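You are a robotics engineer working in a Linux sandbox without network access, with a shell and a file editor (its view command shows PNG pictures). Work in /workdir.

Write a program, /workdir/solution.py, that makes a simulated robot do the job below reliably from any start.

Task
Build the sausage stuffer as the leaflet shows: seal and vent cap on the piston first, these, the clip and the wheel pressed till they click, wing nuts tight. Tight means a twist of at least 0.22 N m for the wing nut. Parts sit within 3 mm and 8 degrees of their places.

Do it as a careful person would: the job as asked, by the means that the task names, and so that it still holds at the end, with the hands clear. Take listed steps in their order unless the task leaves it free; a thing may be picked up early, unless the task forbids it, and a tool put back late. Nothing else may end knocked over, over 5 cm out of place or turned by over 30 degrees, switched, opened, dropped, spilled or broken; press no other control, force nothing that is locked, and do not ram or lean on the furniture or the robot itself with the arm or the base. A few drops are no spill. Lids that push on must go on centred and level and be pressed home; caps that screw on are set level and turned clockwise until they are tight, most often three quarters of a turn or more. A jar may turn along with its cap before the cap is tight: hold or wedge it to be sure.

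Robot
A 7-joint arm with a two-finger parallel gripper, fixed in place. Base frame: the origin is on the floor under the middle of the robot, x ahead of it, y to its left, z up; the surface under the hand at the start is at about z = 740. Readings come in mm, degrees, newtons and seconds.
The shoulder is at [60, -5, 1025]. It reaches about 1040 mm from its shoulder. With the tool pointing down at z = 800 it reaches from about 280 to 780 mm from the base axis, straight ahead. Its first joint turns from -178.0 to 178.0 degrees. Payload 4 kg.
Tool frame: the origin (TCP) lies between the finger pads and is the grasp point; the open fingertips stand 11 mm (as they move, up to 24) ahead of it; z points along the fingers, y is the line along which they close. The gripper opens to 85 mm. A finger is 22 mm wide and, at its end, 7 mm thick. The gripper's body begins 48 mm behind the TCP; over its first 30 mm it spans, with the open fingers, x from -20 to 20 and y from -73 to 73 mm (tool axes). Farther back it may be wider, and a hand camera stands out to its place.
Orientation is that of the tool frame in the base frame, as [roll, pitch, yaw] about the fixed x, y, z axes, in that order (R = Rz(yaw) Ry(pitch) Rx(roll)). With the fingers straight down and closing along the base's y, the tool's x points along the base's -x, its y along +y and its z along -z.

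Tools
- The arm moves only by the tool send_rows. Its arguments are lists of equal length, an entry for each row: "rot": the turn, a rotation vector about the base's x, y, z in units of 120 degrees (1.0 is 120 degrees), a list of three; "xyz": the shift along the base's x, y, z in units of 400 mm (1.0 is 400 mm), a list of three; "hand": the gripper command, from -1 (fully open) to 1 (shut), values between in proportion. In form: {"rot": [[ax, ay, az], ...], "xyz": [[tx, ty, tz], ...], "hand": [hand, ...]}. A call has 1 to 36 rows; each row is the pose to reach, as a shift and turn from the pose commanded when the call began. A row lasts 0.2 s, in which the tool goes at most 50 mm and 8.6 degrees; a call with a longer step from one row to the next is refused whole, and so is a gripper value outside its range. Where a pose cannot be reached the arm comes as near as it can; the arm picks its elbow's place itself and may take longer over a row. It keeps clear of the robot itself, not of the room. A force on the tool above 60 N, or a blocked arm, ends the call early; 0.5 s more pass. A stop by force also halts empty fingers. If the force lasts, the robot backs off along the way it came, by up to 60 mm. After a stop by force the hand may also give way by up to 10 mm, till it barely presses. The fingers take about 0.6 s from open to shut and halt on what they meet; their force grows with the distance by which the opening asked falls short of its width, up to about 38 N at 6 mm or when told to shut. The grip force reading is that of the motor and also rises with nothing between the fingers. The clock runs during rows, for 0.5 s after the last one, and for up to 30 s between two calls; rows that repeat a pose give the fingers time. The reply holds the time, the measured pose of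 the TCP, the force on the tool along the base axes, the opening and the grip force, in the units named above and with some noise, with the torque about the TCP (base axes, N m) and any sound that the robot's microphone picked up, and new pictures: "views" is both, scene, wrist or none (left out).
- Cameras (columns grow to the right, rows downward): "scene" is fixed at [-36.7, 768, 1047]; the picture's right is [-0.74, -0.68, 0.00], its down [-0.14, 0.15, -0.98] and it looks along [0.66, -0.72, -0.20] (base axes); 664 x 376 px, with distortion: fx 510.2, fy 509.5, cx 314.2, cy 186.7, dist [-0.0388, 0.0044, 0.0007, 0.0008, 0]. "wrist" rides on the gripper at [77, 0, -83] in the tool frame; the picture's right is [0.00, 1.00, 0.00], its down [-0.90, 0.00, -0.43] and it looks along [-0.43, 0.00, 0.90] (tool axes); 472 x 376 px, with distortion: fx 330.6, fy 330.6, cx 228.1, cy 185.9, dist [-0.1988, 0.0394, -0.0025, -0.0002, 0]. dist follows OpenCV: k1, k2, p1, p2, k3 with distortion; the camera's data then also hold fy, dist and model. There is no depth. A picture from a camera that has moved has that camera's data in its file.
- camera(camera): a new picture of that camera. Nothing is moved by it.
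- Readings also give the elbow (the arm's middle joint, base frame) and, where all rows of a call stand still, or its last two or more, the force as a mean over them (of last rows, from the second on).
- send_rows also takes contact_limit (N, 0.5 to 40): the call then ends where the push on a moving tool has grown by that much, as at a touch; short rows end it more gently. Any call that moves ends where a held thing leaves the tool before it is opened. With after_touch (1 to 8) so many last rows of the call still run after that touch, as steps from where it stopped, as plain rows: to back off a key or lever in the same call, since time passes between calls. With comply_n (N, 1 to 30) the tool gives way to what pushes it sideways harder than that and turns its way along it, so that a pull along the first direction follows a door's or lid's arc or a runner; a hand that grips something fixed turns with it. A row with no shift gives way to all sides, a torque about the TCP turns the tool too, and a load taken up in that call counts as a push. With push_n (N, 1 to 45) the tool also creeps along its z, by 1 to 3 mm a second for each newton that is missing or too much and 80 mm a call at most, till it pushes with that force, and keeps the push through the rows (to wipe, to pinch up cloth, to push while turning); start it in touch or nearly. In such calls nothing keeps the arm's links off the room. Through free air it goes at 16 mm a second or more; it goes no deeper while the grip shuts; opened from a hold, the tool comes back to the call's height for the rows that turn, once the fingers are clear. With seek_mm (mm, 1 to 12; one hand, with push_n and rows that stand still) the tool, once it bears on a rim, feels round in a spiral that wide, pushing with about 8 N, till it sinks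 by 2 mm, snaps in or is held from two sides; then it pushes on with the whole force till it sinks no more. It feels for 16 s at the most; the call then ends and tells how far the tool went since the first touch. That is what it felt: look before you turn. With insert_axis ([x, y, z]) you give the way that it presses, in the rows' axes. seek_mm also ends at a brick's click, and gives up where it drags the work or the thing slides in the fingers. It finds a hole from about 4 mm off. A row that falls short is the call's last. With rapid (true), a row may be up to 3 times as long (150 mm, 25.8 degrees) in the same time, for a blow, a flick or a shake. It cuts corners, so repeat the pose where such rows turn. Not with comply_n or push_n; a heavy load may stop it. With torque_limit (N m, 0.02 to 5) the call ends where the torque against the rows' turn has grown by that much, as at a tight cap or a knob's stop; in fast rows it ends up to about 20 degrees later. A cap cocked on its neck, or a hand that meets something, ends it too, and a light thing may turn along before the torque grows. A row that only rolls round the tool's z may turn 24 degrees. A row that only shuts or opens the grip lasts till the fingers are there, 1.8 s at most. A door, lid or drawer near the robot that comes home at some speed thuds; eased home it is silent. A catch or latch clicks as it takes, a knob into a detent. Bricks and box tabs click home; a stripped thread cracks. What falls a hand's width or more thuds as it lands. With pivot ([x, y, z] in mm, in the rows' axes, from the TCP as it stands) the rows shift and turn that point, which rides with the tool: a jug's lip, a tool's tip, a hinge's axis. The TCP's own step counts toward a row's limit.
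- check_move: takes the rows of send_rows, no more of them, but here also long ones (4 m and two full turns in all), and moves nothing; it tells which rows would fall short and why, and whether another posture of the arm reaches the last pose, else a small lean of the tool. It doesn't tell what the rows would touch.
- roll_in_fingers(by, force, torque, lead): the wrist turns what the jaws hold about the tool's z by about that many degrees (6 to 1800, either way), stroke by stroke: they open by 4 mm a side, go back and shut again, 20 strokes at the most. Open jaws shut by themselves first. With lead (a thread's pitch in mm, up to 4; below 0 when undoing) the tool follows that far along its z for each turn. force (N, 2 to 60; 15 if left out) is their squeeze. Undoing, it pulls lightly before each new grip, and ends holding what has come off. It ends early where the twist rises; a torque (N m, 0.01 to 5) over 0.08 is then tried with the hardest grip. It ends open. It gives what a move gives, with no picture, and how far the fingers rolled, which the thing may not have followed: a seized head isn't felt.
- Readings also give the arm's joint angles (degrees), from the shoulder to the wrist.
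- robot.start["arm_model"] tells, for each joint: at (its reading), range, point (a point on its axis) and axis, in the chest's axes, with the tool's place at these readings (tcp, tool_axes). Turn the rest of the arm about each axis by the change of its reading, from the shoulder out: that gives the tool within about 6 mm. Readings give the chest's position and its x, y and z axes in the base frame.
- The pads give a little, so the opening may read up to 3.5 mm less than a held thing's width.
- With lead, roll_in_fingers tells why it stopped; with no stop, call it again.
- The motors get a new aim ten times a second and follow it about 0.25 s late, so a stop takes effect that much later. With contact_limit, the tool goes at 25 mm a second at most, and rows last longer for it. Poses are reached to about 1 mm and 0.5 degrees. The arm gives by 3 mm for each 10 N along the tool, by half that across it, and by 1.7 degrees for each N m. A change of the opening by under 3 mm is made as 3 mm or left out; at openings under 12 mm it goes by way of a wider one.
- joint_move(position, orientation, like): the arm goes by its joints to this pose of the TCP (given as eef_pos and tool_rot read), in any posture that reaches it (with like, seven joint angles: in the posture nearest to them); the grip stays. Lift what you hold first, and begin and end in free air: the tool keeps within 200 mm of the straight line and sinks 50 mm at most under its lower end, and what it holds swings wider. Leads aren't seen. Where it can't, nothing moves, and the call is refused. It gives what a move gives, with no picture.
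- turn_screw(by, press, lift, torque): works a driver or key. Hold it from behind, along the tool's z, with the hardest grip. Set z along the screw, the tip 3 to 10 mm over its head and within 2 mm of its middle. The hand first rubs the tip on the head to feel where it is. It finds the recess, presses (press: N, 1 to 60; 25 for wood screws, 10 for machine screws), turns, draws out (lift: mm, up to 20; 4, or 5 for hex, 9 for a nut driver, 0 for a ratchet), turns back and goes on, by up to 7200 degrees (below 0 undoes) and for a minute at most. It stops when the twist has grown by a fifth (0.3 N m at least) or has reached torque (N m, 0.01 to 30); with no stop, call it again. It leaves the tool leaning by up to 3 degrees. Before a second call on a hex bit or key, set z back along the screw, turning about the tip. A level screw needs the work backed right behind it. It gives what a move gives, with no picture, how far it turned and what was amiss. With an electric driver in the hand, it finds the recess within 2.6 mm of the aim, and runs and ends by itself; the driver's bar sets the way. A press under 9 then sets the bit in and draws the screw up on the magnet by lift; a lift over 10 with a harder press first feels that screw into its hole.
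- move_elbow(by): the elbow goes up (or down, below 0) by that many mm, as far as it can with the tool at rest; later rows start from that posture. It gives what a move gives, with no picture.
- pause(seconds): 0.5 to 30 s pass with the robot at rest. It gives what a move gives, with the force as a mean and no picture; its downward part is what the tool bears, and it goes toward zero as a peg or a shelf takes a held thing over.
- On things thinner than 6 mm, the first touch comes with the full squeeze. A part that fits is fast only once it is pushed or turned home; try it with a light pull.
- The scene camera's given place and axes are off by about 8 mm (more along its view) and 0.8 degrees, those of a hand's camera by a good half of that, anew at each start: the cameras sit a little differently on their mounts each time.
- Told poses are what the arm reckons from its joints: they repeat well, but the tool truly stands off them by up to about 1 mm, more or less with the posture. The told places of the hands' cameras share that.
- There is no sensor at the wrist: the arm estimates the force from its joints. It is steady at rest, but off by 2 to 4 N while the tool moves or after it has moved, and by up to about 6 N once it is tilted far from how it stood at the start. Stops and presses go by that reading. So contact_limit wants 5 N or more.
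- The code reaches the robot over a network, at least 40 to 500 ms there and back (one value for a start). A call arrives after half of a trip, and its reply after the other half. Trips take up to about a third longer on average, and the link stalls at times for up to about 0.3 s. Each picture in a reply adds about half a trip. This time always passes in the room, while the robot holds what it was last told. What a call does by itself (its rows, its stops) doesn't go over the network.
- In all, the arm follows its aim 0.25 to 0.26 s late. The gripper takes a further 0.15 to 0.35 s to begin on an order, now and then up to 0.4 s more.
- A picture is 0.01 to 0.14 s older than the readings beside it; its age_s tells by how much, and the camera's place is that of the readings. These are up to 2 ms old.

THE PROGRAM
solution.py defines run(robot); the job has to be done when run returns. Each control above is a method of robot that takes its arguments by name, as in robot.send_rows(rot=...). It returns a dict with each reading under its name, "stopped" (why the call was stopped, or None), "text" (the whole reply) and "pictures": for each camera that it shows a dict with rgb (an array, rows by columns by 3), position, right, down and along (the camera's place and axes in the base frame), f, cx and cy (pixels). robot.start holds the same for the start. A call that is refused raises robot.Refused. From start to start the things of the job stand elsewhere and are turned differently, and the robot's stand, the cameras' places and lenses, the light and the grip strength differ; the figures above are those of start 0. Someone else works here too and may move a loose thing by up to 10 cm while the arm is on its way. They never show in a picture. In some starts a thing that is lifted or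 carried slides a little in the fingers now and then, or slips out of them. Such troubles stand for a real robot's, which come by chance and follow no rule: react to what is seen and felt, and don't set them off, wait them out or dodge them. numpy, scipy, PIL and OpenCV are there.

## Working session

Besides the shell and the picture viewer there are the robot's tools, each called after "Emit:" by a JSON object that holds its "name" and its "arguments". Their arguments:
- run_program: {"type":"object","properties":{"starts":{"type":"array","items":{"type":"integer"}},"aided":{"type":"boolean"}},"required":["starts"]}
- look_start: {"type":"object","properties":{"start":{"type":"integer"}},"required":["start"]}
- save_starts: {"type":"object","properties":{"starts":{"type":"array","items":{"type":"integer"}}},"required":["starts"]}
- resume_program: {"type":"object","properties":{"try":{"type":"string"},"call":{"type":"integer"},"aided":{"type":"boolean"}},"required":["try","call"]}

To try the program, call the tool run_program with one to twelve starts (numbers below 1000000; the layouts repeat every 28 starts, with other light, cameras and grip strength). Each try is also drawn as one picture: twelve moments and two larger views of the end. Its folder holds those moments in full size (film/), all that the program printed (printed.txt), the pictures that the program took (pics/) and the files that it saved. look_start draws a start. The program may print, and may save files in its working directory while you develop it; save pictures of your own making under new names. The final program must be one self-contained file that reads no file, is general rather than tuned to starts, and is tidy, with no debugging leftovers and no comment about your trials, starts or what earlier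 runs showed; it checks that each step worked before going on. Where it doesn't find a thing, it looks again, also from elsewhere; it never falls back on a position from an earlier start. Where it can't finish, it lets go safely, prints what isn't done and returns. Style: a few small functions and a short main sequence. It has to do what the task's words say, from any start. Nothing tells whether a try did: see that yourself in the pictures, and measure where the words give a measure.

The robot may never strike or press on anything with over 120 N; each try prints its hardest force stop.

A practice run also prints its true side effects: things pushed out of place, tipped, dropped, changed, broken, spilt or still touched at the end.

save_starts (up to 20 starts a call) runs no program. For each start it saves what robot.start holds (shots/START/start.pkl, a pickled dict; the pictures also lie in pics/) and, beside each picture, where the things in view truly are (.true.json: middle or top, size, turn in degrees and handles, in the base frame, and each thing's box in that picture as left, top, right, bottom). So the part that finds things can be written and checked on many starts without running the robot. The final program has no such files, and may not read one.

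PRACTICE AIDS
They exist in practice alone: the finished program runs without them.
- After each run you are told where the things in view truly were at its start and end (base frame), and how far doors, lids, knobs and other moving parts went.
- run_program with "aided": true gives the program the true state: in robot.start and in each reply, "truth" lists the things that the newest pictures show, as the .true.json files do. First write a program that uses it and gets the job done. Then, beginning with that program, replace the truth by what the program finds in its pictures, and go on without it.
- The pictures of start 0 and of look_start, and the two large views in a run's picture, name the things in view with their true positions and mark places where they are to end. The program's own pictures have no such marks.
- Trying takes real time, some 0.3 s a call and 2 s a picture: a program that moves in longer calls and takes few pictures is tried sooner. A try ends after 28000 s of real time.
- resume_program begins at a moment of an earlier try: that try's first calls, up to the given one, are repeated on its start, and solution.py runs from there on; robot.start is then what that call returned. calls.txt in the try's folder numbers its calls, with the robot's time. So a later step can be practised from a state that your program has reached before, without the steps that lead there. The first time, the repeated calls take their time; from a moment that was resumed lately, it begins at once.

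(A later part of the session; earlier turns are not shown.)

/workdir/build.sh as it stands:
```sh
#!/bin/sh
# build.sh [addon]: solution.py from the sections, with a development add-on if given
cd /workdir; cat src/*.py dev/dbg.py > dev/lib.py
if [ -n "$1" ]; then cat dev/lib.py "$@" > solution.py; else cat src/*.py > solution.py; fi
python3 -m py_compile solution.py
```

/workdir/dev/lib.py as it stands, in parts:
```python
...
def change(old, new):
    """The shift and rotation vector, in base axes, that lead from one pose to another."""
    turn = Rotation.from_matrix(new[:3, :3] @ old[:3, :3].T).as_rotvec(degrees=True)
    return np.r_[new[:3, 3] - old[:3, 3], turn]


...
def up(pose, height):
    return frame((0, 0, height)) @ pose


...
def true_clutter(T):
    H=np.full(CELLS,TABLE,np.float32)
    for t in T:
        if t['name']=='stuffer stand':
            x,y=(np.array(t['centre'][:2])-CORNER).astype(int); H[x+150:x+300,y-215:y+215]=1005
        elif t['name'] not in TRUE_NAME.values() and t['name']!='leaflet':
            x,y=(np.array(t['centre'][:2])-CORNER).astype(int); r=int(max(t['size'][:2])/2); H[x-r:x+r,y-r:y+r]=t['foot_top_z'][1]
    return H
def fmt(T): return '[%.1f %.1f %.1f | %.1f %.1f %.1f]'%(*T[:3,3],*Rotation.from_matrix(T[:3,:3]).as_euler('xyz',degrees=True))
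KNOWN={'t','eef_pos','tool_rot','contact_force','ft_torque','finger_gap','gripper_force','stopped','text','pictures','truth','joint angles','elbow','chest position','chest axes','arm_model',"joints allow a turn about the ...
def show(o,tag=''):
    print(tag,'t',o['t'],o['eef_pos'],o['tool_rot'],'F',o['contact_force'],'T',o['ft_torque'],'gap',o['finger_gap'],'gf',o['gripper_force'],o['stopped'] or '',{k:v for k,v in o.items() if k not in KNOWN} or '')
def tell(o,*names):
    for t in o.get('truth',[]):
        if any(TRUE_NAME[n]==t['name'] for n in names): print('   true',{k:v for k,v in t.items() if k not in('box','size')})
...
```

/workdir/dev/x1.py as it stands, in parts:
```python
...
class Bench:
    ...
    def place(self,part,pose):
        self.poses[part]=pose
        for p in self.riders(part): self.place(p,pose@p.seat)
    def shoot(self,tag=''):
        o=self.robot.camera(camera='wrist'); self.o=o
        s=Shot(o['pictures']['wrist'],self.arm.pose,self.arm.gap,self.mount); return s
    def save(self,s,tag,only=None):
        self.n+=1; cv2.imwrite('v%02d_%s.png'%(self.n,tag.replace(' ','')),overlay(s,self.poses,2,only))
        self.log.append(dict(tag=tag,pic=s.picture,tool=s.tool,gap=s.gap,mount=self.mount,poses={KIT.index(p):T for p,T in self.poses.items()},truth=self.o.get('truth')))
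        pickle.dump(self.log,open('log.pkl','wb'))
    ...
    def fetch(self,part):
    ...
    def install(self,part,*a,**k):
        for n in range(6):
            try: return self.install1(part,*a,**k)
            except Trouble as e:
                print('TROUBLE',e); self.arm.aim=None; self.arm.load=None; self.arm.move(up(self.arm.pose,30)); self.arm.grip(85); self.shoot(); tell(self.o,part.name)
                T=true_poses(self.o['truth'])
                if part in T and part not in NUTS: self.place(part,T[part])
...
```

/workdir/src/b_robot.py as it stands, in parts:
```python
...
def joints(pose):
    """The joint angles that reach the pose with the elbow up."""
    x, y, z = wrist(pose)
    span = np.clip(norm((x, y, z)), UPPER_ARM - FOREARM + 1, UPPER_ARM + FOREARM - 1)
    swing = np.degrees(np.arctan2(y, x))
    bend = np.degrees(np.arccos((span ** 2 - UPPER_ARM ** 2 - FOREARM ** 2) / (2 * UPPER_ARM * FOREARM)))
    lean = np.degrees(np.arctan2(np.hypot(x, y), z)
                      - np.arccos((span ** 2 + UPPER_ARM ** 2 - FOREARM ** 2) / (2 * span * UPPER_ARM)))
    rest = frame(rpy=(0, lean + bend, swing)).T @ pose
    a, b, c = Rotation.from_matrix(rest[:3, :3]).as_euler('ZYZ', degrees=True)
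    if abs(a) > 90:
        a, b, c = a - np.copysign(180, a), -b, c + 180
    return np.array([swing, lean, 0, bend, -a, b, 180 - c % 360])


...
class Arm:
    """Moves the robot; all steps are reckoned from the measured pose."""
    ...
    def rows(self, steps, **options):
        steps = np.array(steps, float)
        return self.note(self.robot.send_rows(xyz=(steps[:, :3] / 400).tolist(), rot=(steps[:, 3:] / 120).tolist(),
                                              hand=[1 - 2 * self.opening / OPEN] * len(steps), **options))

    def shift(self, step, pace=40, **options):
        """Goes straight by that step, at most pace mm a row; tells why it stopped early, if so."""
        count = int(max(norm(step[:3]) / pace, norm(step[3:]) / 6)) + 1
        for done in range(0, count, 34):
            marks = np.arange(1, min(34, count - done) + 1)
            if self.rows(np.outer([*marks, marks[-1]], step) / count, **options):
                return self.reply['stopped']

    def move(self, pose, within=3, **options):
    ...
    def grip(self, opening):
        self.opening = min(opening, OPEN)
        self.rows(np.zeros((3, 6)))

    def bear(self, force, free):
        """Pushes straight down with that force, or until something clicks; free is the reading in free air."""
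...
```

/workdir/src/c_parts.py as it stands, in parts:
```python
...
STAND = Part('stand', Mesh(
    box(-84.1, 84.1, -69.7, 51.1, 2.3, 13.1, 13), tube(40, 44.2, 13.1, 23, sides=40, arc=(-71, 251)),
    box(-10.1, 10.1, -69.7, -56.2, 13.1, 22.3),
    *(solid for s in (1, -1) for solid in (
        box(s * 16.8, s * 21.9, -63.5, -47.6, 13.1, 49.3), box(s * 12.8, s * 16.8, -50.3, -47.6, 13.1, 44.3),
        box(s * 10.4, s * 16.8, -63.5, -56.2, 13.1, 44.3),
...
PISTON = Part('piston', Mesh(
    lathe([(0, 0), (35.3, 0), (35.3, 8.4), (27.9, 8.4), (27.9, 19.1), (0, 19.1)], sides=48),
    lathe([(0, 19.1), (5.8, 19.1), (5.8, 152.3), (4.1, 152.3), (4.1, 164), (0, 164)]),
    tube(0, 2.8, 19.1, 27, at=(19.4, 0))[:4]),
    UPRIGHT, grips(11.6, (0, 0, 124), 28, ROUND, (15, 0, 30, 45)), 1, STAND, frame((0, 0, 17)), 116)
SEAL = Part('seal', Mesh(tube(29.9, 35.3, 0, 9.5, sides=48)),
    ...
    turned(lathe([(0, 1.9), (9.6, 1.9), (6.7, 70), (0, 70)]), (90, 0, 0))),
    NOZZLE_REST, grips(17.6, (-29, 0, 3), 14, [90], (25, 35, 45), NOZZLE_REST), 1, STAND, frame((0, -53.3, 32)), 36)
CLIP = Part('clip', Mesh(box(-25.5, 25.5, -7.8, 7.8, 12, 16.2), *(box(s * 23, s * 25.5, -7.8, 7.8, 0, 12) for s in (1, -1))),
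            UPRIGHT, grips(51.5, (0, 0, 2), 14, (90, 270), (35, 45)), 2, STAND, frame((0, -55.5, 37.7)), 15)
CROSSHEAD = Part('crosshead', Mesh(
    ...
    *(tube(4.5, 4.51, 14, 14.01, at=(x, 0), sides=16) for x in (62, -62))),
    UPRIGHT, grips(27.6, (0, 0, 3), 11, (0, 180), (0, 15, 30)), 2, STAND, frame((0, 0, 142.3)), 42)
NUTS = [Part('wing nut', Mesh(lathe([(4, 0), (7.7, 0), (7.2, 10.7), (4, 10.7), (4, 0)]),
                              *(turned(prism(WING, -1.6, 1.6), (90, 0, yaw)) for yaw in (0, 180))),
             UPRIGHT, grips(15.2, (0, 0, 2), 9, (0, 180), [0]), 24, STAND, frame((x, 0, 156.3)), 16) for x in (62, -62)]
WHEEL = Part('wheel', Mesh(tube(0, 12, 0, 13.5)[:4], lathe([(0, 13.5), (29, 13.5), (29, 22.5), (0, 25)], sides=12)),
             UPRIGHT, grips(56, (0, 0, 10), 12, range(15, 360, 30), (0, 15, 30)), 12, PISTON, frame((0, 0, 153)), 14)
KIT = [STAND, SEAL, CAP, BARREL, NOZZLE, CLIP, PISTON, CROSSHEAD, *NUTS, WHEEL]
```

```bash
cd /workdir/runs; cat 015_start30/printed.txt | cut -c1-170 | grep -v "^at t\|   err\|^lifted\|^lowered\|^released" | sed -n 1,190p
```

```text
calib [579.6 229.1 740.0 | 0.0 0.0 -89.2] [-1.67  4.03  3.27 -0.23 -0.06  0.35] 0.654086318466728
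find seal [463.0 414.3 740.0 | 0.0 0.0 158.6] vs truth [0.  0.3 0.  0.  0.  4.6] match 0.63
plan seal 12 15 0.9894419428509799
pre seal [-0.5  0.   0.   0.   0.   1.1] match 0.73
gripped t 60.8 [439.0, 439.3, 766.9] [179.7, -49.9, 24.8] F [1.5, 2.6, 0.4] T [0.0, 0.1, -0.12] gap 5.4 gf 42.7  {'mean force': [1.46, 2.56, 0.24]}
inhand seal [-1.   0.1  1.6 -0.1 -0.6 -0.1] match 0.67
   true {'name': 'piston seal', 'centre': [462.0, 414.0, 775.0], 'yaw': 152.0, 'tilt': 0, 'foot_top_z': [770.0, 780.0]}
   est [462.8 414.1 768.2 | 0.7 -0.3 159.5]
inhand seal [-0.8 -0.  -0.6 -0.1  1.7 -0.1] match 0.68
   true {'name': 'piston seal', 'centre': [664.0, -61.0, 922.0], 'yaw': 102.0, 'tilt': 1, 'foot_top_z': [916.0, 927.0]}
   est [664.4 -61.2 915.3 | -0.8 1.3 109.9]
host [-0.1  0.4  0.   0.   0.  -0. ] match 0.54
inhand seal [ 0.2 -0.  -0.1 -0.1 -0.2 -0.2] match 0.66
   true {'name': 'piston seal', 'centre': [664.0, -60.0, 781.0], 'yaw': 102.0, 'tilt': 1, 'foot_top_z': [775.0, 786.0]}
   est [664.5 -60.5 774.3 | 0.4 -0.2 110.0]
host [ 0.6  0.1  0.   0.   0.  -0. ] match 0.71
  e [ 0.3  0.1  5.6 -0.3  0.1  0.1] F [-0.4, 1.0, 1.7] 42.7 5.4  
  e [ 0.3  0.1  5.6 -0.3  0.1  0.1] free [-0.1  1.   1.8]
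  e [ 0.4  0.1  5.1 -0.3  0.1 -0. ] F [-1.3, 1.29, 5.05] 42.3 5.4  
   true {'name': 'stuffer piston', 'centre': [665.0, -61.0, 822.0], 'yaw': -70.0, 'tilt': 0, 'foot_top_z': [740.0, 904.0]}
   true {'name': 'piston seal', 'centre': [665.0, -60.0, 761.0], 'yaw': 102.0, 'tilt': 1, 'foot_top_z': [756.0, 766.0]}
  e [ 0.4  0.1  5.1 -0.3  0.1 -0. ] F [-0.48, 1.13, 4.27] 42.7 5.4  
   true {'name': 'stuffer piston', 'centre': [663.0, -66.0, 822.0], 'yaw': -70.0, 'tilt': 0, 'foot_top_z': [740.0, 904.0]}
   true {'name': 'piston seal', 'centre': [663.0, -66.0, 755.0], 'yaw': 102.0, 'tilt': 0, 'foot_top_z': [750.0, 760.0]}
host [-0.5 -0.4  0.   0.   0.   0.2] match 0.19
   true {'name': 'stuffer piston', 'centre': [663.0, -66.0, 822.0], 'yaw': -70.0, 'tilt': 0, 'foot_top_z': [740.0, 904.0]}
   true {'name': 'piston seal', 'centre': [663.0, -66.0, 755.0], 'yaw': 102.0, 'tilt': 0, 'foot_top_z': [750.0, 760.0]}
  e [ 0.5  0.  -0.1 -0.2 -0.2 -0.1] F [0.3, 2.4, 5.8] 0.9 59.5  
  e [ 1.4 -0.5 -0.7 -0.6 -0.6 -0.3] F [-1.97, 1.82, 12.71] 2.2 59.8  
  e [ 1.8 -0.7 -1.1 -0.9 -0.9 -0.3] F [-4.09, 1.94, 17.26] 4.7 60.5  
  e [ 1.8 -0.9 -1.4 -1.2 -1.3 -0.3] F [-4.19, 2.0, 21.9] 5.9 61.2  
  e [ 1.9 -1.1 -1.8 -1.5 -1.6 -0.4] F [-4.81, 2.77, 24.99] 7.6 61.5  
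  e [ 1.8 -1.2 -2.3 -1.7 -2.4 -0.2] F [-5.48, 2.26, 31.0] 10.7 61.5  
  e [ 1.7 -1.2 -2.5 -1.8 -2.6 -0.3] F [-6.09, 3.43, 34.95] 12.1 61.9  
  e [ 1.4 -1.  -2.  -1.6 -2.3 -0.1] F [-1.51, 2.62, 25.46] 8.6 61.2  
  e [ 1.  -0.4 -1.4 -1.2 -1.9  0.1] F [0.75, 1.42, 15.9] 3.5 59.5  
  e [ 0.2  0.  -0.5 -0.6 -1.3  0.3] F [2.04, 2.13, 8.74] 1.1 59.2  
  e [-1.5  0.  -0.2 -0.5 -0.9  0.2] F [1.88, 1.32, 5.73] 0.3 59.2  stopped in row 3: the held thing left th
  e [-1.7  0.2  1.9 -0.4 -0.9  0.2] F [1.04, 1.49, 0.59] 0.0 58.8  
  e [-1.1  0.1  0.6 -0.4 -0.8  0.2] F [1.7, 3.59, 0.42] 0.0 58.8  
  e [-1.   0.1  0.1 -0.5 -0.9  0.2] F [1.02, 2.64, 1.94] 0.1 58.8  
   true {'name': 'stuffer piston', 'centre': [661.0, -66.0, 822.0], 'yaw': -69.0, 'tilt': 0, 'foot_top_z': [740.0, 904.0]}
   true {'name': 'piston seal', 'centre': [661.0, -66.0, 755.0], 'yaw': 103.0, 'tilt': 0, 'foot_top_z': [750.0, 760.0]}
STATE seal 117.3
solution.py:630: UserWarning: Gimbal lock detected. Setting third angle to zero since it is not possible to uniquely determine all angles.
  self.find(part); room=self.room(part)
find vent cap [352.4 60.5 746.3 | 93.9 -90.0 0.0] vs truth [ 1.1 -0.5  0.   0.  -0.  -1.1] match 0.69
plan vent cap 22 1 1.315623480688704
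pre vent cap [-0.9 -2.2  0.  -0.   0.   0.3] match 0.58
gripped t 141.8 [354.1, 37.5, 767.2] [179.6, 42.3, -85.8] F [1.5, 2.6, -0.7] T [-0.11, 0.04, 0.26] gap 12.9 gf 34.4  {'mean force': [1.72, 2.56, -0.81]}
inhand vent cap [ 0.2 -0.  -0.1  0.1 -1.   0.1] match 0.43
   true {'name': 'vent cap', 'centre': [352.0, 53.0, 776.0], 'yaw': 128.0, 'tilt': 87, 'foot_top_z': [769.0, 783.0]}
   est [351.9 58.5 776.9 | 149.9 -89.1 -55.7]
inhand vent cap [ 0.1 -0.1  0.4  0.2  0.2 -0.1] match 0.42
   true {'name': 'vent cap', 'centre': [672.0, -77.0, 783.0], 'yaw': -97.0, 'tilt': 4, 'foot_top_z': [774.0, 792.0]}
   est [671.5 -78.3 776.5 | -0.3 0.5 -99.5]
host [ 0.4  0.1  0.   0.   0.  -0. ] match 0.19
  e [ 0.1  0.2  8.4  0.  -0.1 -0.3] F [1.5, 4.1, -0.4] 34.0 12.9  stopped in row 7: the force on the tool 
  e [ 0.1  0.2  8.4  0.  -0.1 -0.3] free [ 3.   4.3 -1.6]
  e [ 0.   0.2  8.1  0.2 -0.3 -0.2] F [1.69, 4.94, 1.79] 34.1 12.9  
   true {'name': 'stuffer piston', 'centre': [661.0, -66.0, 822.0], 'yaw': -70.0, 'tilt': 0, 'foot_top_z': [740.0, 904.0]}
   true {'name': 'vent cap', 'centre': [673.0, -78.0, 775.0], 'yaw': -98.0, 'tilt': 4, 'foot_top_z': [766.0, 783.0]}
  e [-0.9 -0.3  8.3 -0.  -0.2 -0.3] F [2.48, 2.78, 0.44] 34.7 12.9  
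   true {'name': 'stuffer piston', 'centre': [660.0, -66.0, 822.0], 'yaw': -71.0, 'tilt': 0, 'foot_top_z': [740.0, 904.0]}
   true {'name': 'vent cap', 'centre': [675.0, -61.0, 766.0], 'yaw': -3.0, 'tilt': 90, 'foot_top_z': [758.0, 773.0]}
host [-0.2  0.3  0.   0.   0.   0. ] match 0.23
   true {'name': 'stuffer piston', 'centre': [659.0, -64.0, 822.0], 'yaw': -71.0, 'tilt': 0, 'foot_top_z': [740.0, 904.0]}
   true {'name': 'vent cap', 'centre': [674.0, -60.0, 766.0], 'yaw': -4.0, 'tilt': 90, 'foot_top_z': [758.0, 773.0]}
  e [-0.6 -0.3 -2.6  0.   0.   0. ] F [3.6, 4.1, -0.9] 36.5 0.0  
  e [-0.5 -0.5 -6.7  0.   0.   0. ] F [2.07, 3.56, -0.94] 36.4 0.0  
  e [-0.4 -0.3 -9.6  0.1 -0.  -0. ] F [2.49, 4.17, 1.59] 36.1 0.0  
  e [  0.5   0.8 -11.    0.3  -0.2   0. ] F [4.04, 5.29, 5.24] 36.4 0.0  
  e [  1.5   1.8 -12.4   0.4  -0.3   0.1] F [4.65, 7.04, 7.56] 35.8 0.0  
  e [  2.2   0.5 -15.9   0.3  -0.3  -0. ] F [3.38, 5.48, 8.76] 35.9 0.0  
  e [  2.5   0.9 -16.6   0.4  -0.4   0. ] F [1.79, 5.83, 14.21] 36.0 0.0  
  e [  2.7   1.4 -17.1   0.5  -0.6   0.1] F [1.07, 5.34, 19.1] 36.2 0.0  
  e [  2.9   1.3 -17.2   0.6  -0.6   0.2] F [-0.77, 5.59, 24.12] 35.5 0.0  
  e [  2.9   1.3 -17.2   0.7  -0.7   0.1] F [-1.35, 5.1, 29.77] 36.4 0.0  
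  e [  2.9   1.3 -17.2   0.8  -0.8   0.1] F [-2.62, 5.22, 32.74] 34.9 0.0  
  e [  2.9   1.4 -17.2   0.6  -0.8   0.1] F [2.32, 4.43, 25.01] 34.4 0.0  
  e [  2.8   1.5 -17.2   0.4  -0.8  -0. ] F [5.1, 4.5, 16.15] 34.7 0.0  
  e [  1.4   1.7 -17.1   0.2  -0.6  -0.2] F [5.53, 3.82, 7.93] 35.9 0.0  
  e [ -0.3   1.9 -16.9   0.1  -0.1  -0.1] F [3.62, 3.47, 2.17] 35.9 0.0  
  e [ -1.1   2.4 -15.9   0.    0.    0. ] F [3.63, 3.42, -1.51] 36.2 0.0  
   true {'name': 'stuffer piston', 'centre': [654.0, -64.0, 822.0], 'yaw': -72.0, 'tilt': 0, 'foot_top_z': [740.0, 904.0]}
   true {'name': 'vent cap', 'centre': [672.0, -57.0, 766.0], 'yaw': -4.0, 'tilt': 90, 'foot_top_z': [758.0, 773.0]}
STATE vent cap 196.6
find barrel [621.9 476.0 740.0 | 0.0 0.0 -170.3] vs truth [-1.2  0.4  0.   0.   0.  -2.3] match 0.41
plan barrel 0 50 1.2692272428364628
pre barrel [ 0.5 -0.3  0.   0.   0.   0.4] match 0.36
gripped t 220.7 [623.0, 476.4, 844.8] [-179.9, -30.0, 9.8] F [0.6, 2.7, 2.4] T [-0.19, 0.21, -0.16] gap 77.9 gf 35.2  {'mean force': [0.98, 2.51, 2.37]}
inhand barrel [ 2.2 -0.  -1.8 -0.4 -0.7 -0.5] match 0.35
   true {'name': 'stuffer barrel', 'centre': [622.0, 482.0, 828.0], 'yaw': -168.0, 'tilt': 0, 'foot_top_z': [770.0, 885.0]}
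   est [622.5 475.3 773.0 | 0.5 -0.7 -170.0]
inhand barrel [-0.1 -0.1 -0.2 -0.   0.   0. ] match 0.42
   true {'name': 'stuffer barrel', 'centre': [574.0, 229.0, 855.0], 'yaw': -87.0, 'tilt': 1, 'foot_top_z': [797.0, 913.0]}
   est [579.8 228.5 800.7 | 0.1 0.0 -89.2]
host [-0.2  0.   0.   0.   0.  -0.2] match 0.51
  e [ 0.   0.1  3.5 -0.2 -0.3  0.2] F [2.2, 1.7, 1.3] 35.8 77.9  stopped in row 24: the force on the tool
  e [ 0.   0.1  3.5 -0.2 -0.3  0.2] free [ 2.8  1.5 -2.4]
  e [ 0.3  0.4  3.5  0.  -0.3 -0.2] F [0.67, 1.24, 7.72] 35.6 77.9  
   true {'name': 'stuffer stand', 'centre': [570.0, 229.0, 824.0], 'yaw': -89.0, 'tilt': 0, 'foot_top_z': [740.0, 909.0]}
   true {'name': 'stuffer barrel', 'centre': [574.0, 230.0, 812.0], 'yaw': -87.0, 'tilt': 0, 'foot_top_z': [754.0, 869.0]}
  e [-0.6 -0.7  4.8 -0.1 -0.3 -0.3] F [4.81, 0.98, -1.18] 35.5 77.9  
   true {'name': 'stuffer stand', 'centre': [570.0, 229.0, 824.0], 'yaw': -89.0, 'tilt': 0, 'foot_top_z': [740.0, 909.0]}
   true {'name': 'stuffer barrel', 'centre': [573.0, 229.0, 811.0], 'yaw': -87.0, 'tilt': 0, 'foot_top_z': [754.0, 869.0]}
STATE barrel 247.9
find nozzle [463.2 315.2 755.7 | 8.0 0.0 -60.5] vs truth [ 0.  -0.6  0.  -0.  -0.  -0.5] match 0.78
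plan nozzle 0 0 1.1297124214627605
pre nozzle [ 0.1 -0.1  0.   0.   0.  -0.1] match 0.80
gripped t 271.8 [433.1, 297.5, 768.8] [-179.8, -25.3, 29.6] F [1.4, 2.6, 0.5] T [-0.19, 0.1, -0.14] gap 18.0 gf 32.5  {'mean force': [1.21, 2.48, 0.35]}
inhand nozzle [-0.5 -0.1  0.1  0.2 -0.3  0.4] match 0.71
   true {'name': 'stuffing nozzle', 'centre': [434.0, 298.0, 782.0], 'yaw': -61.0, 'tilt': 8, 'foot_top_z': [761.0, 802.0]}
   est [463.2 314.7 785.2 | 8.0 0.6 -60.6]
inhand nozzle [ 0.   0.1 -0.3 -0.5  0.7 -0.1] match 0.67
   true {'name': 'stuffing nozzle', 'centre': [492.0, 229.0, 815.0], 'yaw': -89.0, 'tilt': 1, 'foot_top_z': [799.0, 832.0]}
   est [526.9 228.9 814.7 | 0.4 -0.7 -89.4]
host [ 0.2 -0.3  0.   0.   0.   0.2] match 0.52
  e [ 0.   0.8 -0.8  0.3 -0.1 -0.1] F [-0.6, -0.8, 4.6] 32.5 18.0  
  e [ 0.   0.8 -0.8  0.3 -0.1 -0.1] free [-1.   0.1  1.5]
  e [ 0.   0.9 -1.1  0.4 -0.5 -0.2] F [-2.25, -0.38, 10.79] 32.6 18.0  
   true {'name': 'stuffer stand', 'centre': [570.0, 229.0, 824.0], 'yaw': -89.0, 'tilt': 0, 'foot_top_z': [740.0, 909.0]}
   true {'name': 'stuffing nozzle', 'centre': [492.0, 229.0, 772.0], 'yaw': -89.0, 'tilt': 1, 'foot_top_z': [755.0, 788.0]}
  e [ 0.   0.7 -0.9  0.4 -0.1 -0.1] F [-0.09, 1.16, 3.15] 32.1 18.0  
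   true {'name': 'stuffer stand', 'centre': [570.0, 229.0, 824.0], 'yaw': -89.0, 'tilt': 0, 'foot_top_z': [740.0, 909.0]}
   true {'name': 'stuffing nozzle', 'centre': [492.0, 228.0, 771.0], 'yaw': -89.0, 'tilt': 2, 'foot_top_z': [754.0, 789.0]}
STATE nozzle 292.4
find clip [345.3 501.0 740.0 | 0.0 0.0 170.2] vs truth [0.3 1.  0.  0.  0.  0.2] match 0.77
plan clip 1 2 0.8164030732462992
pre clip [-0.1 -0.1  0.   0.   0.  -1.6] match 0.50
gripped t 313.1 [344.2, 495.0, 765.1] [179.9, -35.1, 78.5] F [2.4, 2.5, 1.8] T [-0.42, 0.24, 0.22] gap 52.4 gf 37.0  {'mean force': [2.7, 2.48, 1.42]}
inhand clip [-0.  -0.  -1.   0.3 -0.1 -0.1] match 0.58
   true {'name': 'nozzle clip', 'centre': [345.0, 501.0, 779.0], 'yaw': 170.0, 'tilt': 0, 'foot_top_z': [770.0, 788.0]}
   est [344.8 501.2 771.3 | -0.0 -0.1 168.8]
inhand clip [-1.   0.1  1.  -0.3 -0.4 -0.3] match 0.45
   true {'name': 'nozzle clip', 'centre': [524.0, 228.0, 807.0], 'yaw': 92.0, 'tilt': 0, 'foot_top_z': [798.0, 815.0]}
   est [523.5 228.4 797.2 | 0.3 0.2 90.7]
host [-0.2  0.   0.   0.   0.   0.1] match 0.54
  e [-0.1 -0.4  1.7 -0.1  0.1  0.1] F [0.9, 0.8, 2.4] 36.3 52.4  stopped in row 13: the force on the tool
  e [-0.1 -0.4  1.7 -0.1  0.1  0.1] free [0.4 0.9 3. ]
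  e [ 0.2 -0.3  1.5 -0.1 -0.  -0. ] F [-0.48, 0.3, 9.79] 36.4 52.4  
  e [ 0.2  0.1  1.5  0.2 -0.3 -0.1] F [-3.4, 0.4, 17.65] 35.4 52.4  
  e [-0.3 -0.   0.3  0.1 -0.4 -0. ] F [-4.65, 3.4, 24.13] 36.1 52.4 snap 
   true {'name': 'stuffer stand', 'centre': [570.0, 229.0, 824.0], 'yaw': -89.0, 'tilt': 0, 'foot_top_z': [740.0, 909.0]}
   true {'name': 'nozzle clip', 'centre': [524.0, 228.0, 788.0], 'yaw': 92.0, 'tilt': 1, 'foot_top_z': [779.0, 796.0]}
  e [-0.2  0.1  0.3 -0.1 -0.3  0. ] F [0.52, 3.74, 11.48] 36.6 52.4  
  e [-0.1  0.2  0.4 -0.3 -0.1 -0. ] F [4.03, 3.72, 0.83] 36.8 52.4  
  e [-0.1  0.2  0.4 -0.3 -0.1 -0. ] F [1.84, 2.37, 5.18] 36.1 52.4  
   true {'name': 'stuffer stand', 'centre': [570.0, 229.0, 824.0], 'yaw': -89.0, 'tilt': 0, 'foot_top_z': [740.0, 909.0]}
   true {'name': 'nozzle clip', 'centre': [524.0, 228.0, 788.0], 'yaw': 92.0, 'tilt': 0, 'foot_top_z': [779.0, 796.0]}
STATE clip 343.6
find piston [654.9 -64.2 740.0 | 0.0 0.0 -75.4] vs truth [ 0.9 -0.2  0.   0.   0.  -3.4] match 0.36
plan piston 0 24 0.21247517000330224
pre piston [-0.  -0.4  0.   0.   0.  -1.3] match 0.64
gripped t 365.7 [652.5, -64.8, 890.5] [-179.9, -15.4, 13.1] F [0.2, 2.8, 2.1] T [-0.37, 0.06, -0.11] gap 11.9 gf 37.8  {'mean force': [0.24, 2.91, 2.08]}
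inhand piston [ 0.8  0.1 -0.7 -0.1 -0.5 -0.1] match 0.63
   true {'name': 'stuffer piston', 'centre': [654.0, -64.0, 852.0], 'yaw': -72.0, 'tilt': 0, 'foot_top_z': [770.0, 934.0]}
   est [654.7 -64.0 770.7 | -0.2 -0.0 -76.7]
inhand piston [-0.5  0.3 -0.9 -0.1  0.2  0. ] match 0.63
   true {'name': 'stuffer piston', 'centre': [579.0, 229.0, 960.0], 'yaw': -84.0, 'tilt': 0, 'foot_top_z': [878.0, 1042.0]}
   est [579.0 228.3 879.7 | -0.1 -0.2 -89.0]
host [ 0.1 -0.   0.   0.   0.  -0.3] match 0.58
  e [ 0.  -0.5 54.4  0.   0.   0. ] F [-1.9, 1.5, 0.9] 37.4 11.9  
  e [ 0.   0.4  4.1  0.1 -0.1  0.1] F [2.2, 2.2, 1.3] 37.0 11.9  stopped in row 29: the force on the tool
  e [ 0.   0.4  4.1  0.1 -0.1  0.1] free [ 1.7  1.3 -0.8]
  e [-0.3  0.3  4.   0.1 -0.2  0.1] F [1.95, 2.75, 5.5] 37.5 11.9  
  e [ 0.3  0.8  3.8  0.  -0.2  0. ] F [-0.88, 1.83, 11.33] 37.8 11.9  
  e [ 0.4  0.8  3.7  0.1 -0.7 -0. ] F [-1.77, 0.7, 17.12] 38.0 11.9  
  e [ 0.3  0.7  3.7  0.1 -0.9 -0. ] F [-1.49, 0.98, 17.77] 37.5 11.9  
   true {'name': 'stuffer stand', 'centre': [570.0, 229.0, 824.0], 'yaw': -89.0, 'tilt': 0, 'foot_top_z': [740.0, 909.0]}
   true {'name': 'stuffer piston', 'centre': [580.0, 230.0, 841.0], 'yaw': -84.0, 'tilt': 0, 'foot_top_z': [759.0, 923.0]}
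  e [-0.1  0.7  3.8  0.1 -1.  -0. ] F [1.34, 1.21, 9.55] 37.6 11.9  
  e [-1.9  0.4  4.   0.  -0.9 -0.1] F [1.96, 2.79, 2.2] 37.7 11.9  
  e [-1.7  0.4  4.   0.  -0.6  0. ] F [1.68, 2.44, 1.18] 37.6 11.9  
   true {'name': 'stuffer stand', 'centre': [570.0, 229.0, 824.0], 'yaw': -89.0, 'tilt': 0, 'foot_top_z': [740.0, 909.0]}
   true {'name': 'stuffer piston', 'centre': [578.0, 230.0, 841.0], 'yaw': -84.0, 'tilt': 0, 'foot_top_z': [759.0, 923.0]}
STATE piston 401.7
find crosshead [477.5 75.4 740.0 | 0.0 0.0 159.9] vs truth [ 0.5 -0.6  0.   0.   0.  -0.1] match 0.74
plan crosshead 0 3 0.7141402094423754
pre crosshead [ 0.3 -0.3  0.   0.   0.   0.2] match 0.72
gripped t 421.6 [477.5, 75.9, 766.6] [179.9, 0.0, -19.9] F [0.8, 0.8, 1.0] T [-0.16, 0.01, -0.11] gap 27.9 gf 43.7  {'mean force': [0.37, 2.08, 2.21]}
inhand crosshead [-0.2  0.2  0.7 -0.5  0.4  0. ] match 0.76
   true {'name': 'stuffer crosshead', 'centre': [477.0, 75.0, 781.0], 'yaw': 160.0, 'tilt': 0, 'foot_top_z': [770.0, 792.0]}
   est [477.7 74.7 769.1 | 0.6 0.4 160.1]
inhand crosshead [-0.1 -0.5  0.1  1.  -0.1 -0.1] match 0.75
   true {'name': 'stuffer crosshead', 'centre': [579.0, 230.0, 941.0], 'yaw': -89.0, 'tilt': 1, 'foot_top_z': [929.0, 953.0]}
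   est [578.4 229.3 929.6 | -1.1 -0.3 -89.4]
host [0.2 0.2 0.  0.  0.  0.3] match 0.44
  e [-0.2  0.  -1.   0.3  0.1  0. ] F [1.9, 2.3, 1.4] 44.2 27.9  stopped in row 27: the force on the tool
  e [-0.2  0.  -1.   0.3  0.1  0. ] free [ 1.   2.  -1.8]
```

View /workdir/runs/015_start30/film.png

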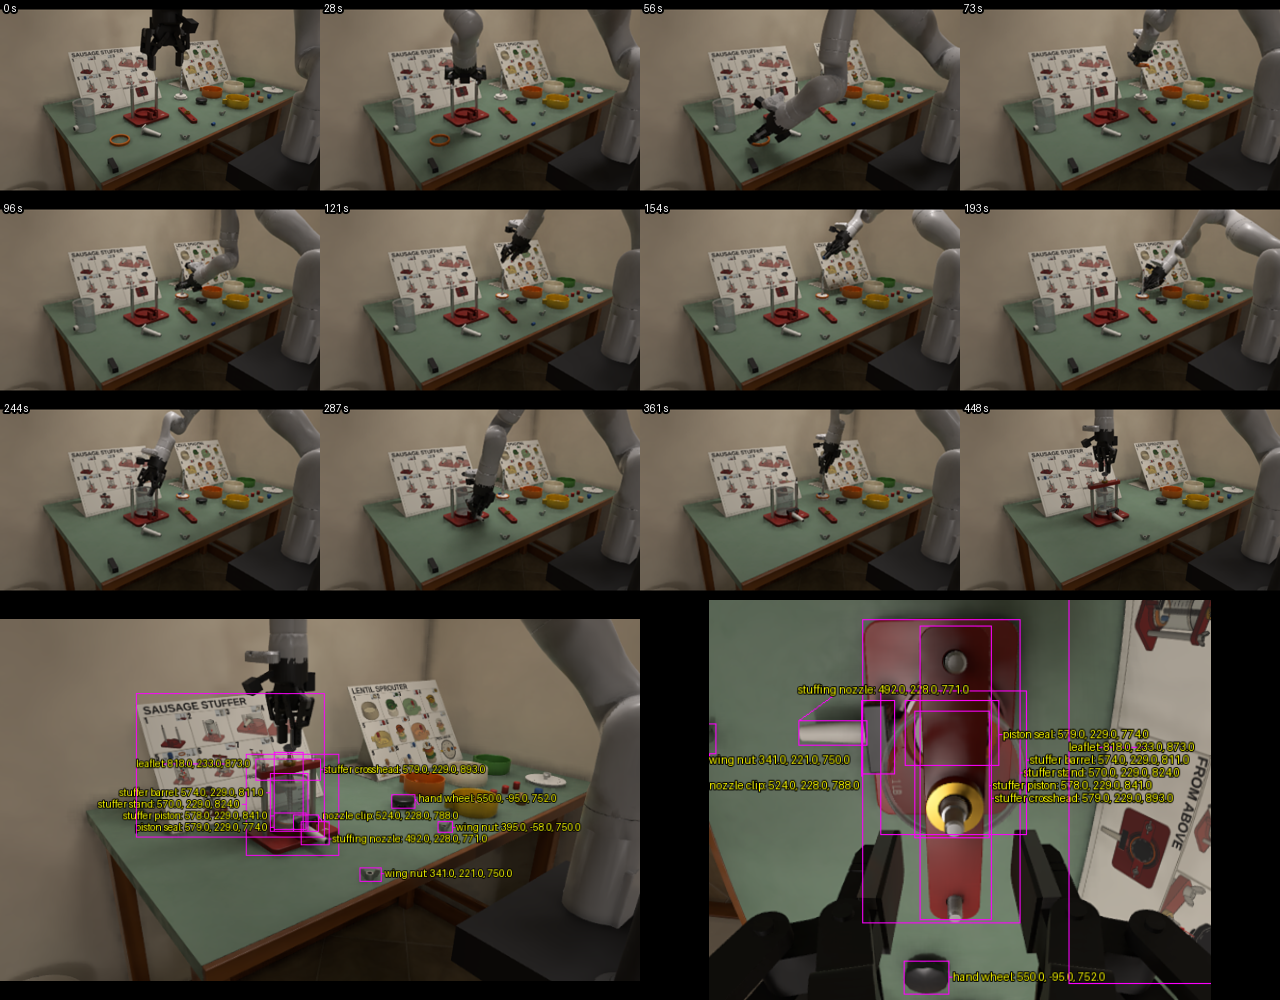

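```bash
cd /workdir; sed -i 's/STAND, frame((0, 0, 17)), 116)/STAND, frame((0, 0, 19)), 112)/; s/frame((0, -55.5, 37.7))/frame((0, -55.5, 39))/; s/frame((0, -53.3, 32))/frame((0, -53.3, 31.5))/; s/frame((0, 0, 142.3))/frame((0, 0, 142))/; s/frame((x, 0, 156.3))/frame((x, 0, 156))/' src/c_parts.py
cat > dev/x2.py <<'EOF'

def restore(b,blob):
    b.mount,P,D,T=pickle.loads(blob); b.T=T; b.poses={KIT[i]:t for i,t in P.items()}; b.done=[KIT[i] for i in D]; b.clutter=true_clutter(T); b.arm.opening=b.arm.gap
_init=Bench.__init__
def init(self,robot):
    self.robot=robot; self.arm=Arm(robot); self.n=0; self.log=[]; restore(self,BLOB)
Bench.__init__=init
def screw(b,part,mode):
    aim=b.fetch(part); arm=b.arm; free=arm.force; arm.aim=aim
    arm.shift(change(arm.pose,aim(-2)),2,contact_limit=6); arm.bear(4,free); b.shoot(); tell(b.o,'wing nut')
    arm.load=None
    for k in range(14):
        a=90-arm.reply['joint angles'][6]; n=int(abs(a)/12)+1; T0=arm.reply['ft_torque'][2]
        st=arm.rows([[0,0,0,0,0,-a*i/n] for i in range(1,n+1)],push_n=5,torque_limit=.3); show(arm.reply,'stroke %.0f from T %.2f'%(a,T0))
        b.shoot(); tell(b.o,'wing nut')
        if st: break
        arm.aim=None; arm.grip(46); arm.rows([[0,0,0,0,0,20*i] for i in range(1,10)]); arm.grip(5); show(arm.reply,'regrip'); arm.aim=aim
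    for k in range(4):
        arm.rows([[0,0,0,0,0,-1]]*3); show(arm.reply,'more')
    arm.aim=None; arm.grip(46); show(arm.reply,'open'); arm.move(up(arm.pose,50)); s=b.shoot(); b.save(s,'nut',[part]); tell(b.o,'wing nut','stand','crosshead'); b.done.append(part); b.place(part,b.poses[STAND]@part.seat)
def run(robot):
    b=Bench(robot); b.place(PISTON,b.poses[STAND]@PISTON.seat)
    screw(b,NUTS[0],0); b.install(WHEEL,33)
EOF
cat > embed.sh <<'EOF'
#!/bin/sh
python3 -c "print('BLOB=%r'%open('$1','rb').read())" > /workdir/dev/blob.py
EOF
chmod +x embed.sh; ./embed.sh runs/015_start30/state_7.pkl; ./build.sh dev/x1.py dev/blob.py dev/x2.py; tail -3 runs/015_start30/calls.txt
```

```text
308 446.5 s send_rows
309 447.7 s send_rows
310 447.7 s camera
```

Emit:
{"name": "resume_program", "arguments": {"try": "runs/015_start30", "call": 310, "aided": true}}

```text
start 30: the program ran to its end; ended at 630 s after 139 calls; force stops 0; side effects: none; picture: runs/016_start30/film.png
truly, at the start (base frame, mm): stuffer stand middle [570.0, 229.0, 824.0], turned -89.0 degrees; stuffer barrel middle [622.0, 481.0, 797.0], turned -168.0 degrees; stuffing nozzle middle [434.0, 299.0, 751.0], turned -60.0 degrees; stuffer piston middle [665.0, -61.0, 822.0], turned -70.0 degrees; stuffer crosshead middle [477.0, 76.0, 751.0], turned 160.0 degrees; nozzle clip middle [345.0, 500.0, 748.0], turned 170.0 degrees; piston seal middle [463.0, 414.0, 745.0], turned 154.0 degrees; vent cap middle [352.0, 53.0, 746.0], turned 95.0 degrees; wing nut middle [395.0, -58.0, 750.0], turned 76.0 degrees; wing nut middle [341.0, 221.0, 750.0], turned -134.0 degrees; hand wheel middle [550.0, -95.0, 752.0], turned 28.0 degrees
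truly, at the end (base frame, mm): stuffer stand middle [570.0, 229.0, 824.0], turned -89.0 degrees; stuffer barrel middle [574.0, 229.0, 811.0], turned -87.0 degrees; stuffing nozzle middle [492.0, 228.0, 771.0], turned -89.0 degrees; stuffer piston middle [580.0, 229.0, 841.0], turned -84.0 degrees; stuffer crosshead middle [579.0, 229.0, 893.0], turned -89.0 degrees; nozzle clip middle [524.0, 228.0, 788.0], turned 92.0 degrees; piston seal middle [580.0, 229.0, 774.0], turned 89.0 degrees; vent cap middle [596.0, 232.0, 785.0], turned 163.0 degrees; wing nut middle [580.0, 167.0, 913.0], turned -144.0 degrees; wing nut middle [341.0, 221.0, 750.0], turned -134.0 degrees; hand wheel middle [580.0, 229.0, 924.0], turned 153.0 degrees; leaflet middle [818.0, 233.0, 873.0], turned -89.0 degrees
 0.4, 2.0] T [-0.17, 0.15, -0.1] gap 76.5 gf 0.1  
   err [ 0.1  0.1 -0.1  0.1  0.2  0.1]
gripped t 604.3 [550.2, -96.2, 769.9] [-179.8, -0.2, -80.5] F [-0.9, 1.2, 1.8] T [-0.23, -0.08, -0.04] gap 58.1 gf 44.1  {'mean force': [-0.48, 1.05, 1.83]}
lifted t 605.3 [550.8, -96.2, 799.9] [-179.8, -0.2, -80.5] F [1.9, 0.8, 0.5] T [-0.08, 0.27, 0.0] gap 58.1 gf 43.9  
inhand wheel [-0.6  0.3  0.1 -0.7  0.5 -0.1] match 0.46
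   true {'name': 'hand wheel', 'centre': [550.0, -95.0, 783.0], 'yaw': 28.0, 'tilt': 1, 'foot_top_z': [770.0, 796.0]}
   est [550.2 -96.0 770.1 | -0.5 0.6 24.6]
inhand wheel [-0.3 -0.1 -0.4  0.5 -0.2 -0.1] match 0.54
   true {'name': 'hand wheel', 'centre': [578.0, 228.0, 945.0], 'yaw': 154.0, 'tilt': 1, 'foot_top_z': [932.0, 958.0]}
   est [579.0 228.0 932.7 | 0.1 -0.3 150.9]
host [0.5 1.2 0.  0.  0.  0.1] match 0.56
  e [ 0.1  0.7  1.  -0.3  0.1 -0.1] F [-0.3, 0.8, 3.3] 43.7 58.1  stopped in row 13: the force on the tool
lowered t 620.5 [580.5, 230.9, 942.4] [180.0, 0.5, 45.1] F [-0.3, 0.8, 3.3] T [-0.15, 0.0, 0.02] gap 58.1 gf 43.7 stopped in row 13: the force on the tool changed by as much as was asked; the commanded pose now lies on the row's line, as far along as the tool got {'stopped in row 13': "the force on the tool changed by as much as was asked; the commanded pose now lies on the row's line, as far along as the tool got"}
  e [ 0.1  0.7  1.  -0.3  0.1 -0.1] free [1.6 0.3 0.4]
  e [ 0.2  0.8  0.8 -0.1 -0.  -0.1] F [-1.21, 0.54, 8.08] 44.0 58.1  
  e [ 0.2  1.1  0.4  0.1 -0.2 -0.1] F [-0.36, 0.1, 11.91] 44.7 58.1  
  e [ 0.2  1.1 -0.8  0.1 -0.2 -0.1] F [-1.98, 0.53, 15.71] 44.7 58.1 snap 
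   true {'name': 'stuffer piston', 'centre': [579.0, 230.0, 841.0], 'yaw': -84.0, 'tilt': 0, 'foot_top_z': [759.0, 923.0]}
   true {'name': 'hand wheel', 'centre': [579.0, 230.0, 923.0], 'yaw': 154.0, 'tilt': 1, 'foot_top_z': [910.0, 937.0]}
  e [-0.5  1.6 -0.4  0.2 -0.2 -0.1] F [0.26, 2.92, 8.53] 44.1 58.1  
  e [-0.9  1.5 -0.1  0.2 -0.  -0.1] F [2.65, 3.33, 3.48] 44.1 58.1  
  e [-1.   1.5  0.1  0.   0.1 -0.1] F [3.18, 1.94, 0.42] 43.3 58.1  
released t 629.1 [578.4, 232.0, 941.9] [-179.8, 0.3, 45.1] F [0.2, 2.6, 0.3] T [-0.37, 0.02, -0.06] gap 70.0 gf 0.0  {'mean force': [1.02, 2.19, 0.39]}
   true {'name': 'stuffer piston', 'centre': [580.0, 229.0, 841.0], 'yaw': -84.0, 'tilt': 0, 'foot_top_z': [759.0, 923.0]}
   true {'name': 'hand wheel', 'centre': [580.0, 229.0, 924.0], 'yaw': 153.0, 'tilt': 0, 'foot_top_z': [911.0, 936.0]}
STATE wheel 630.2
```

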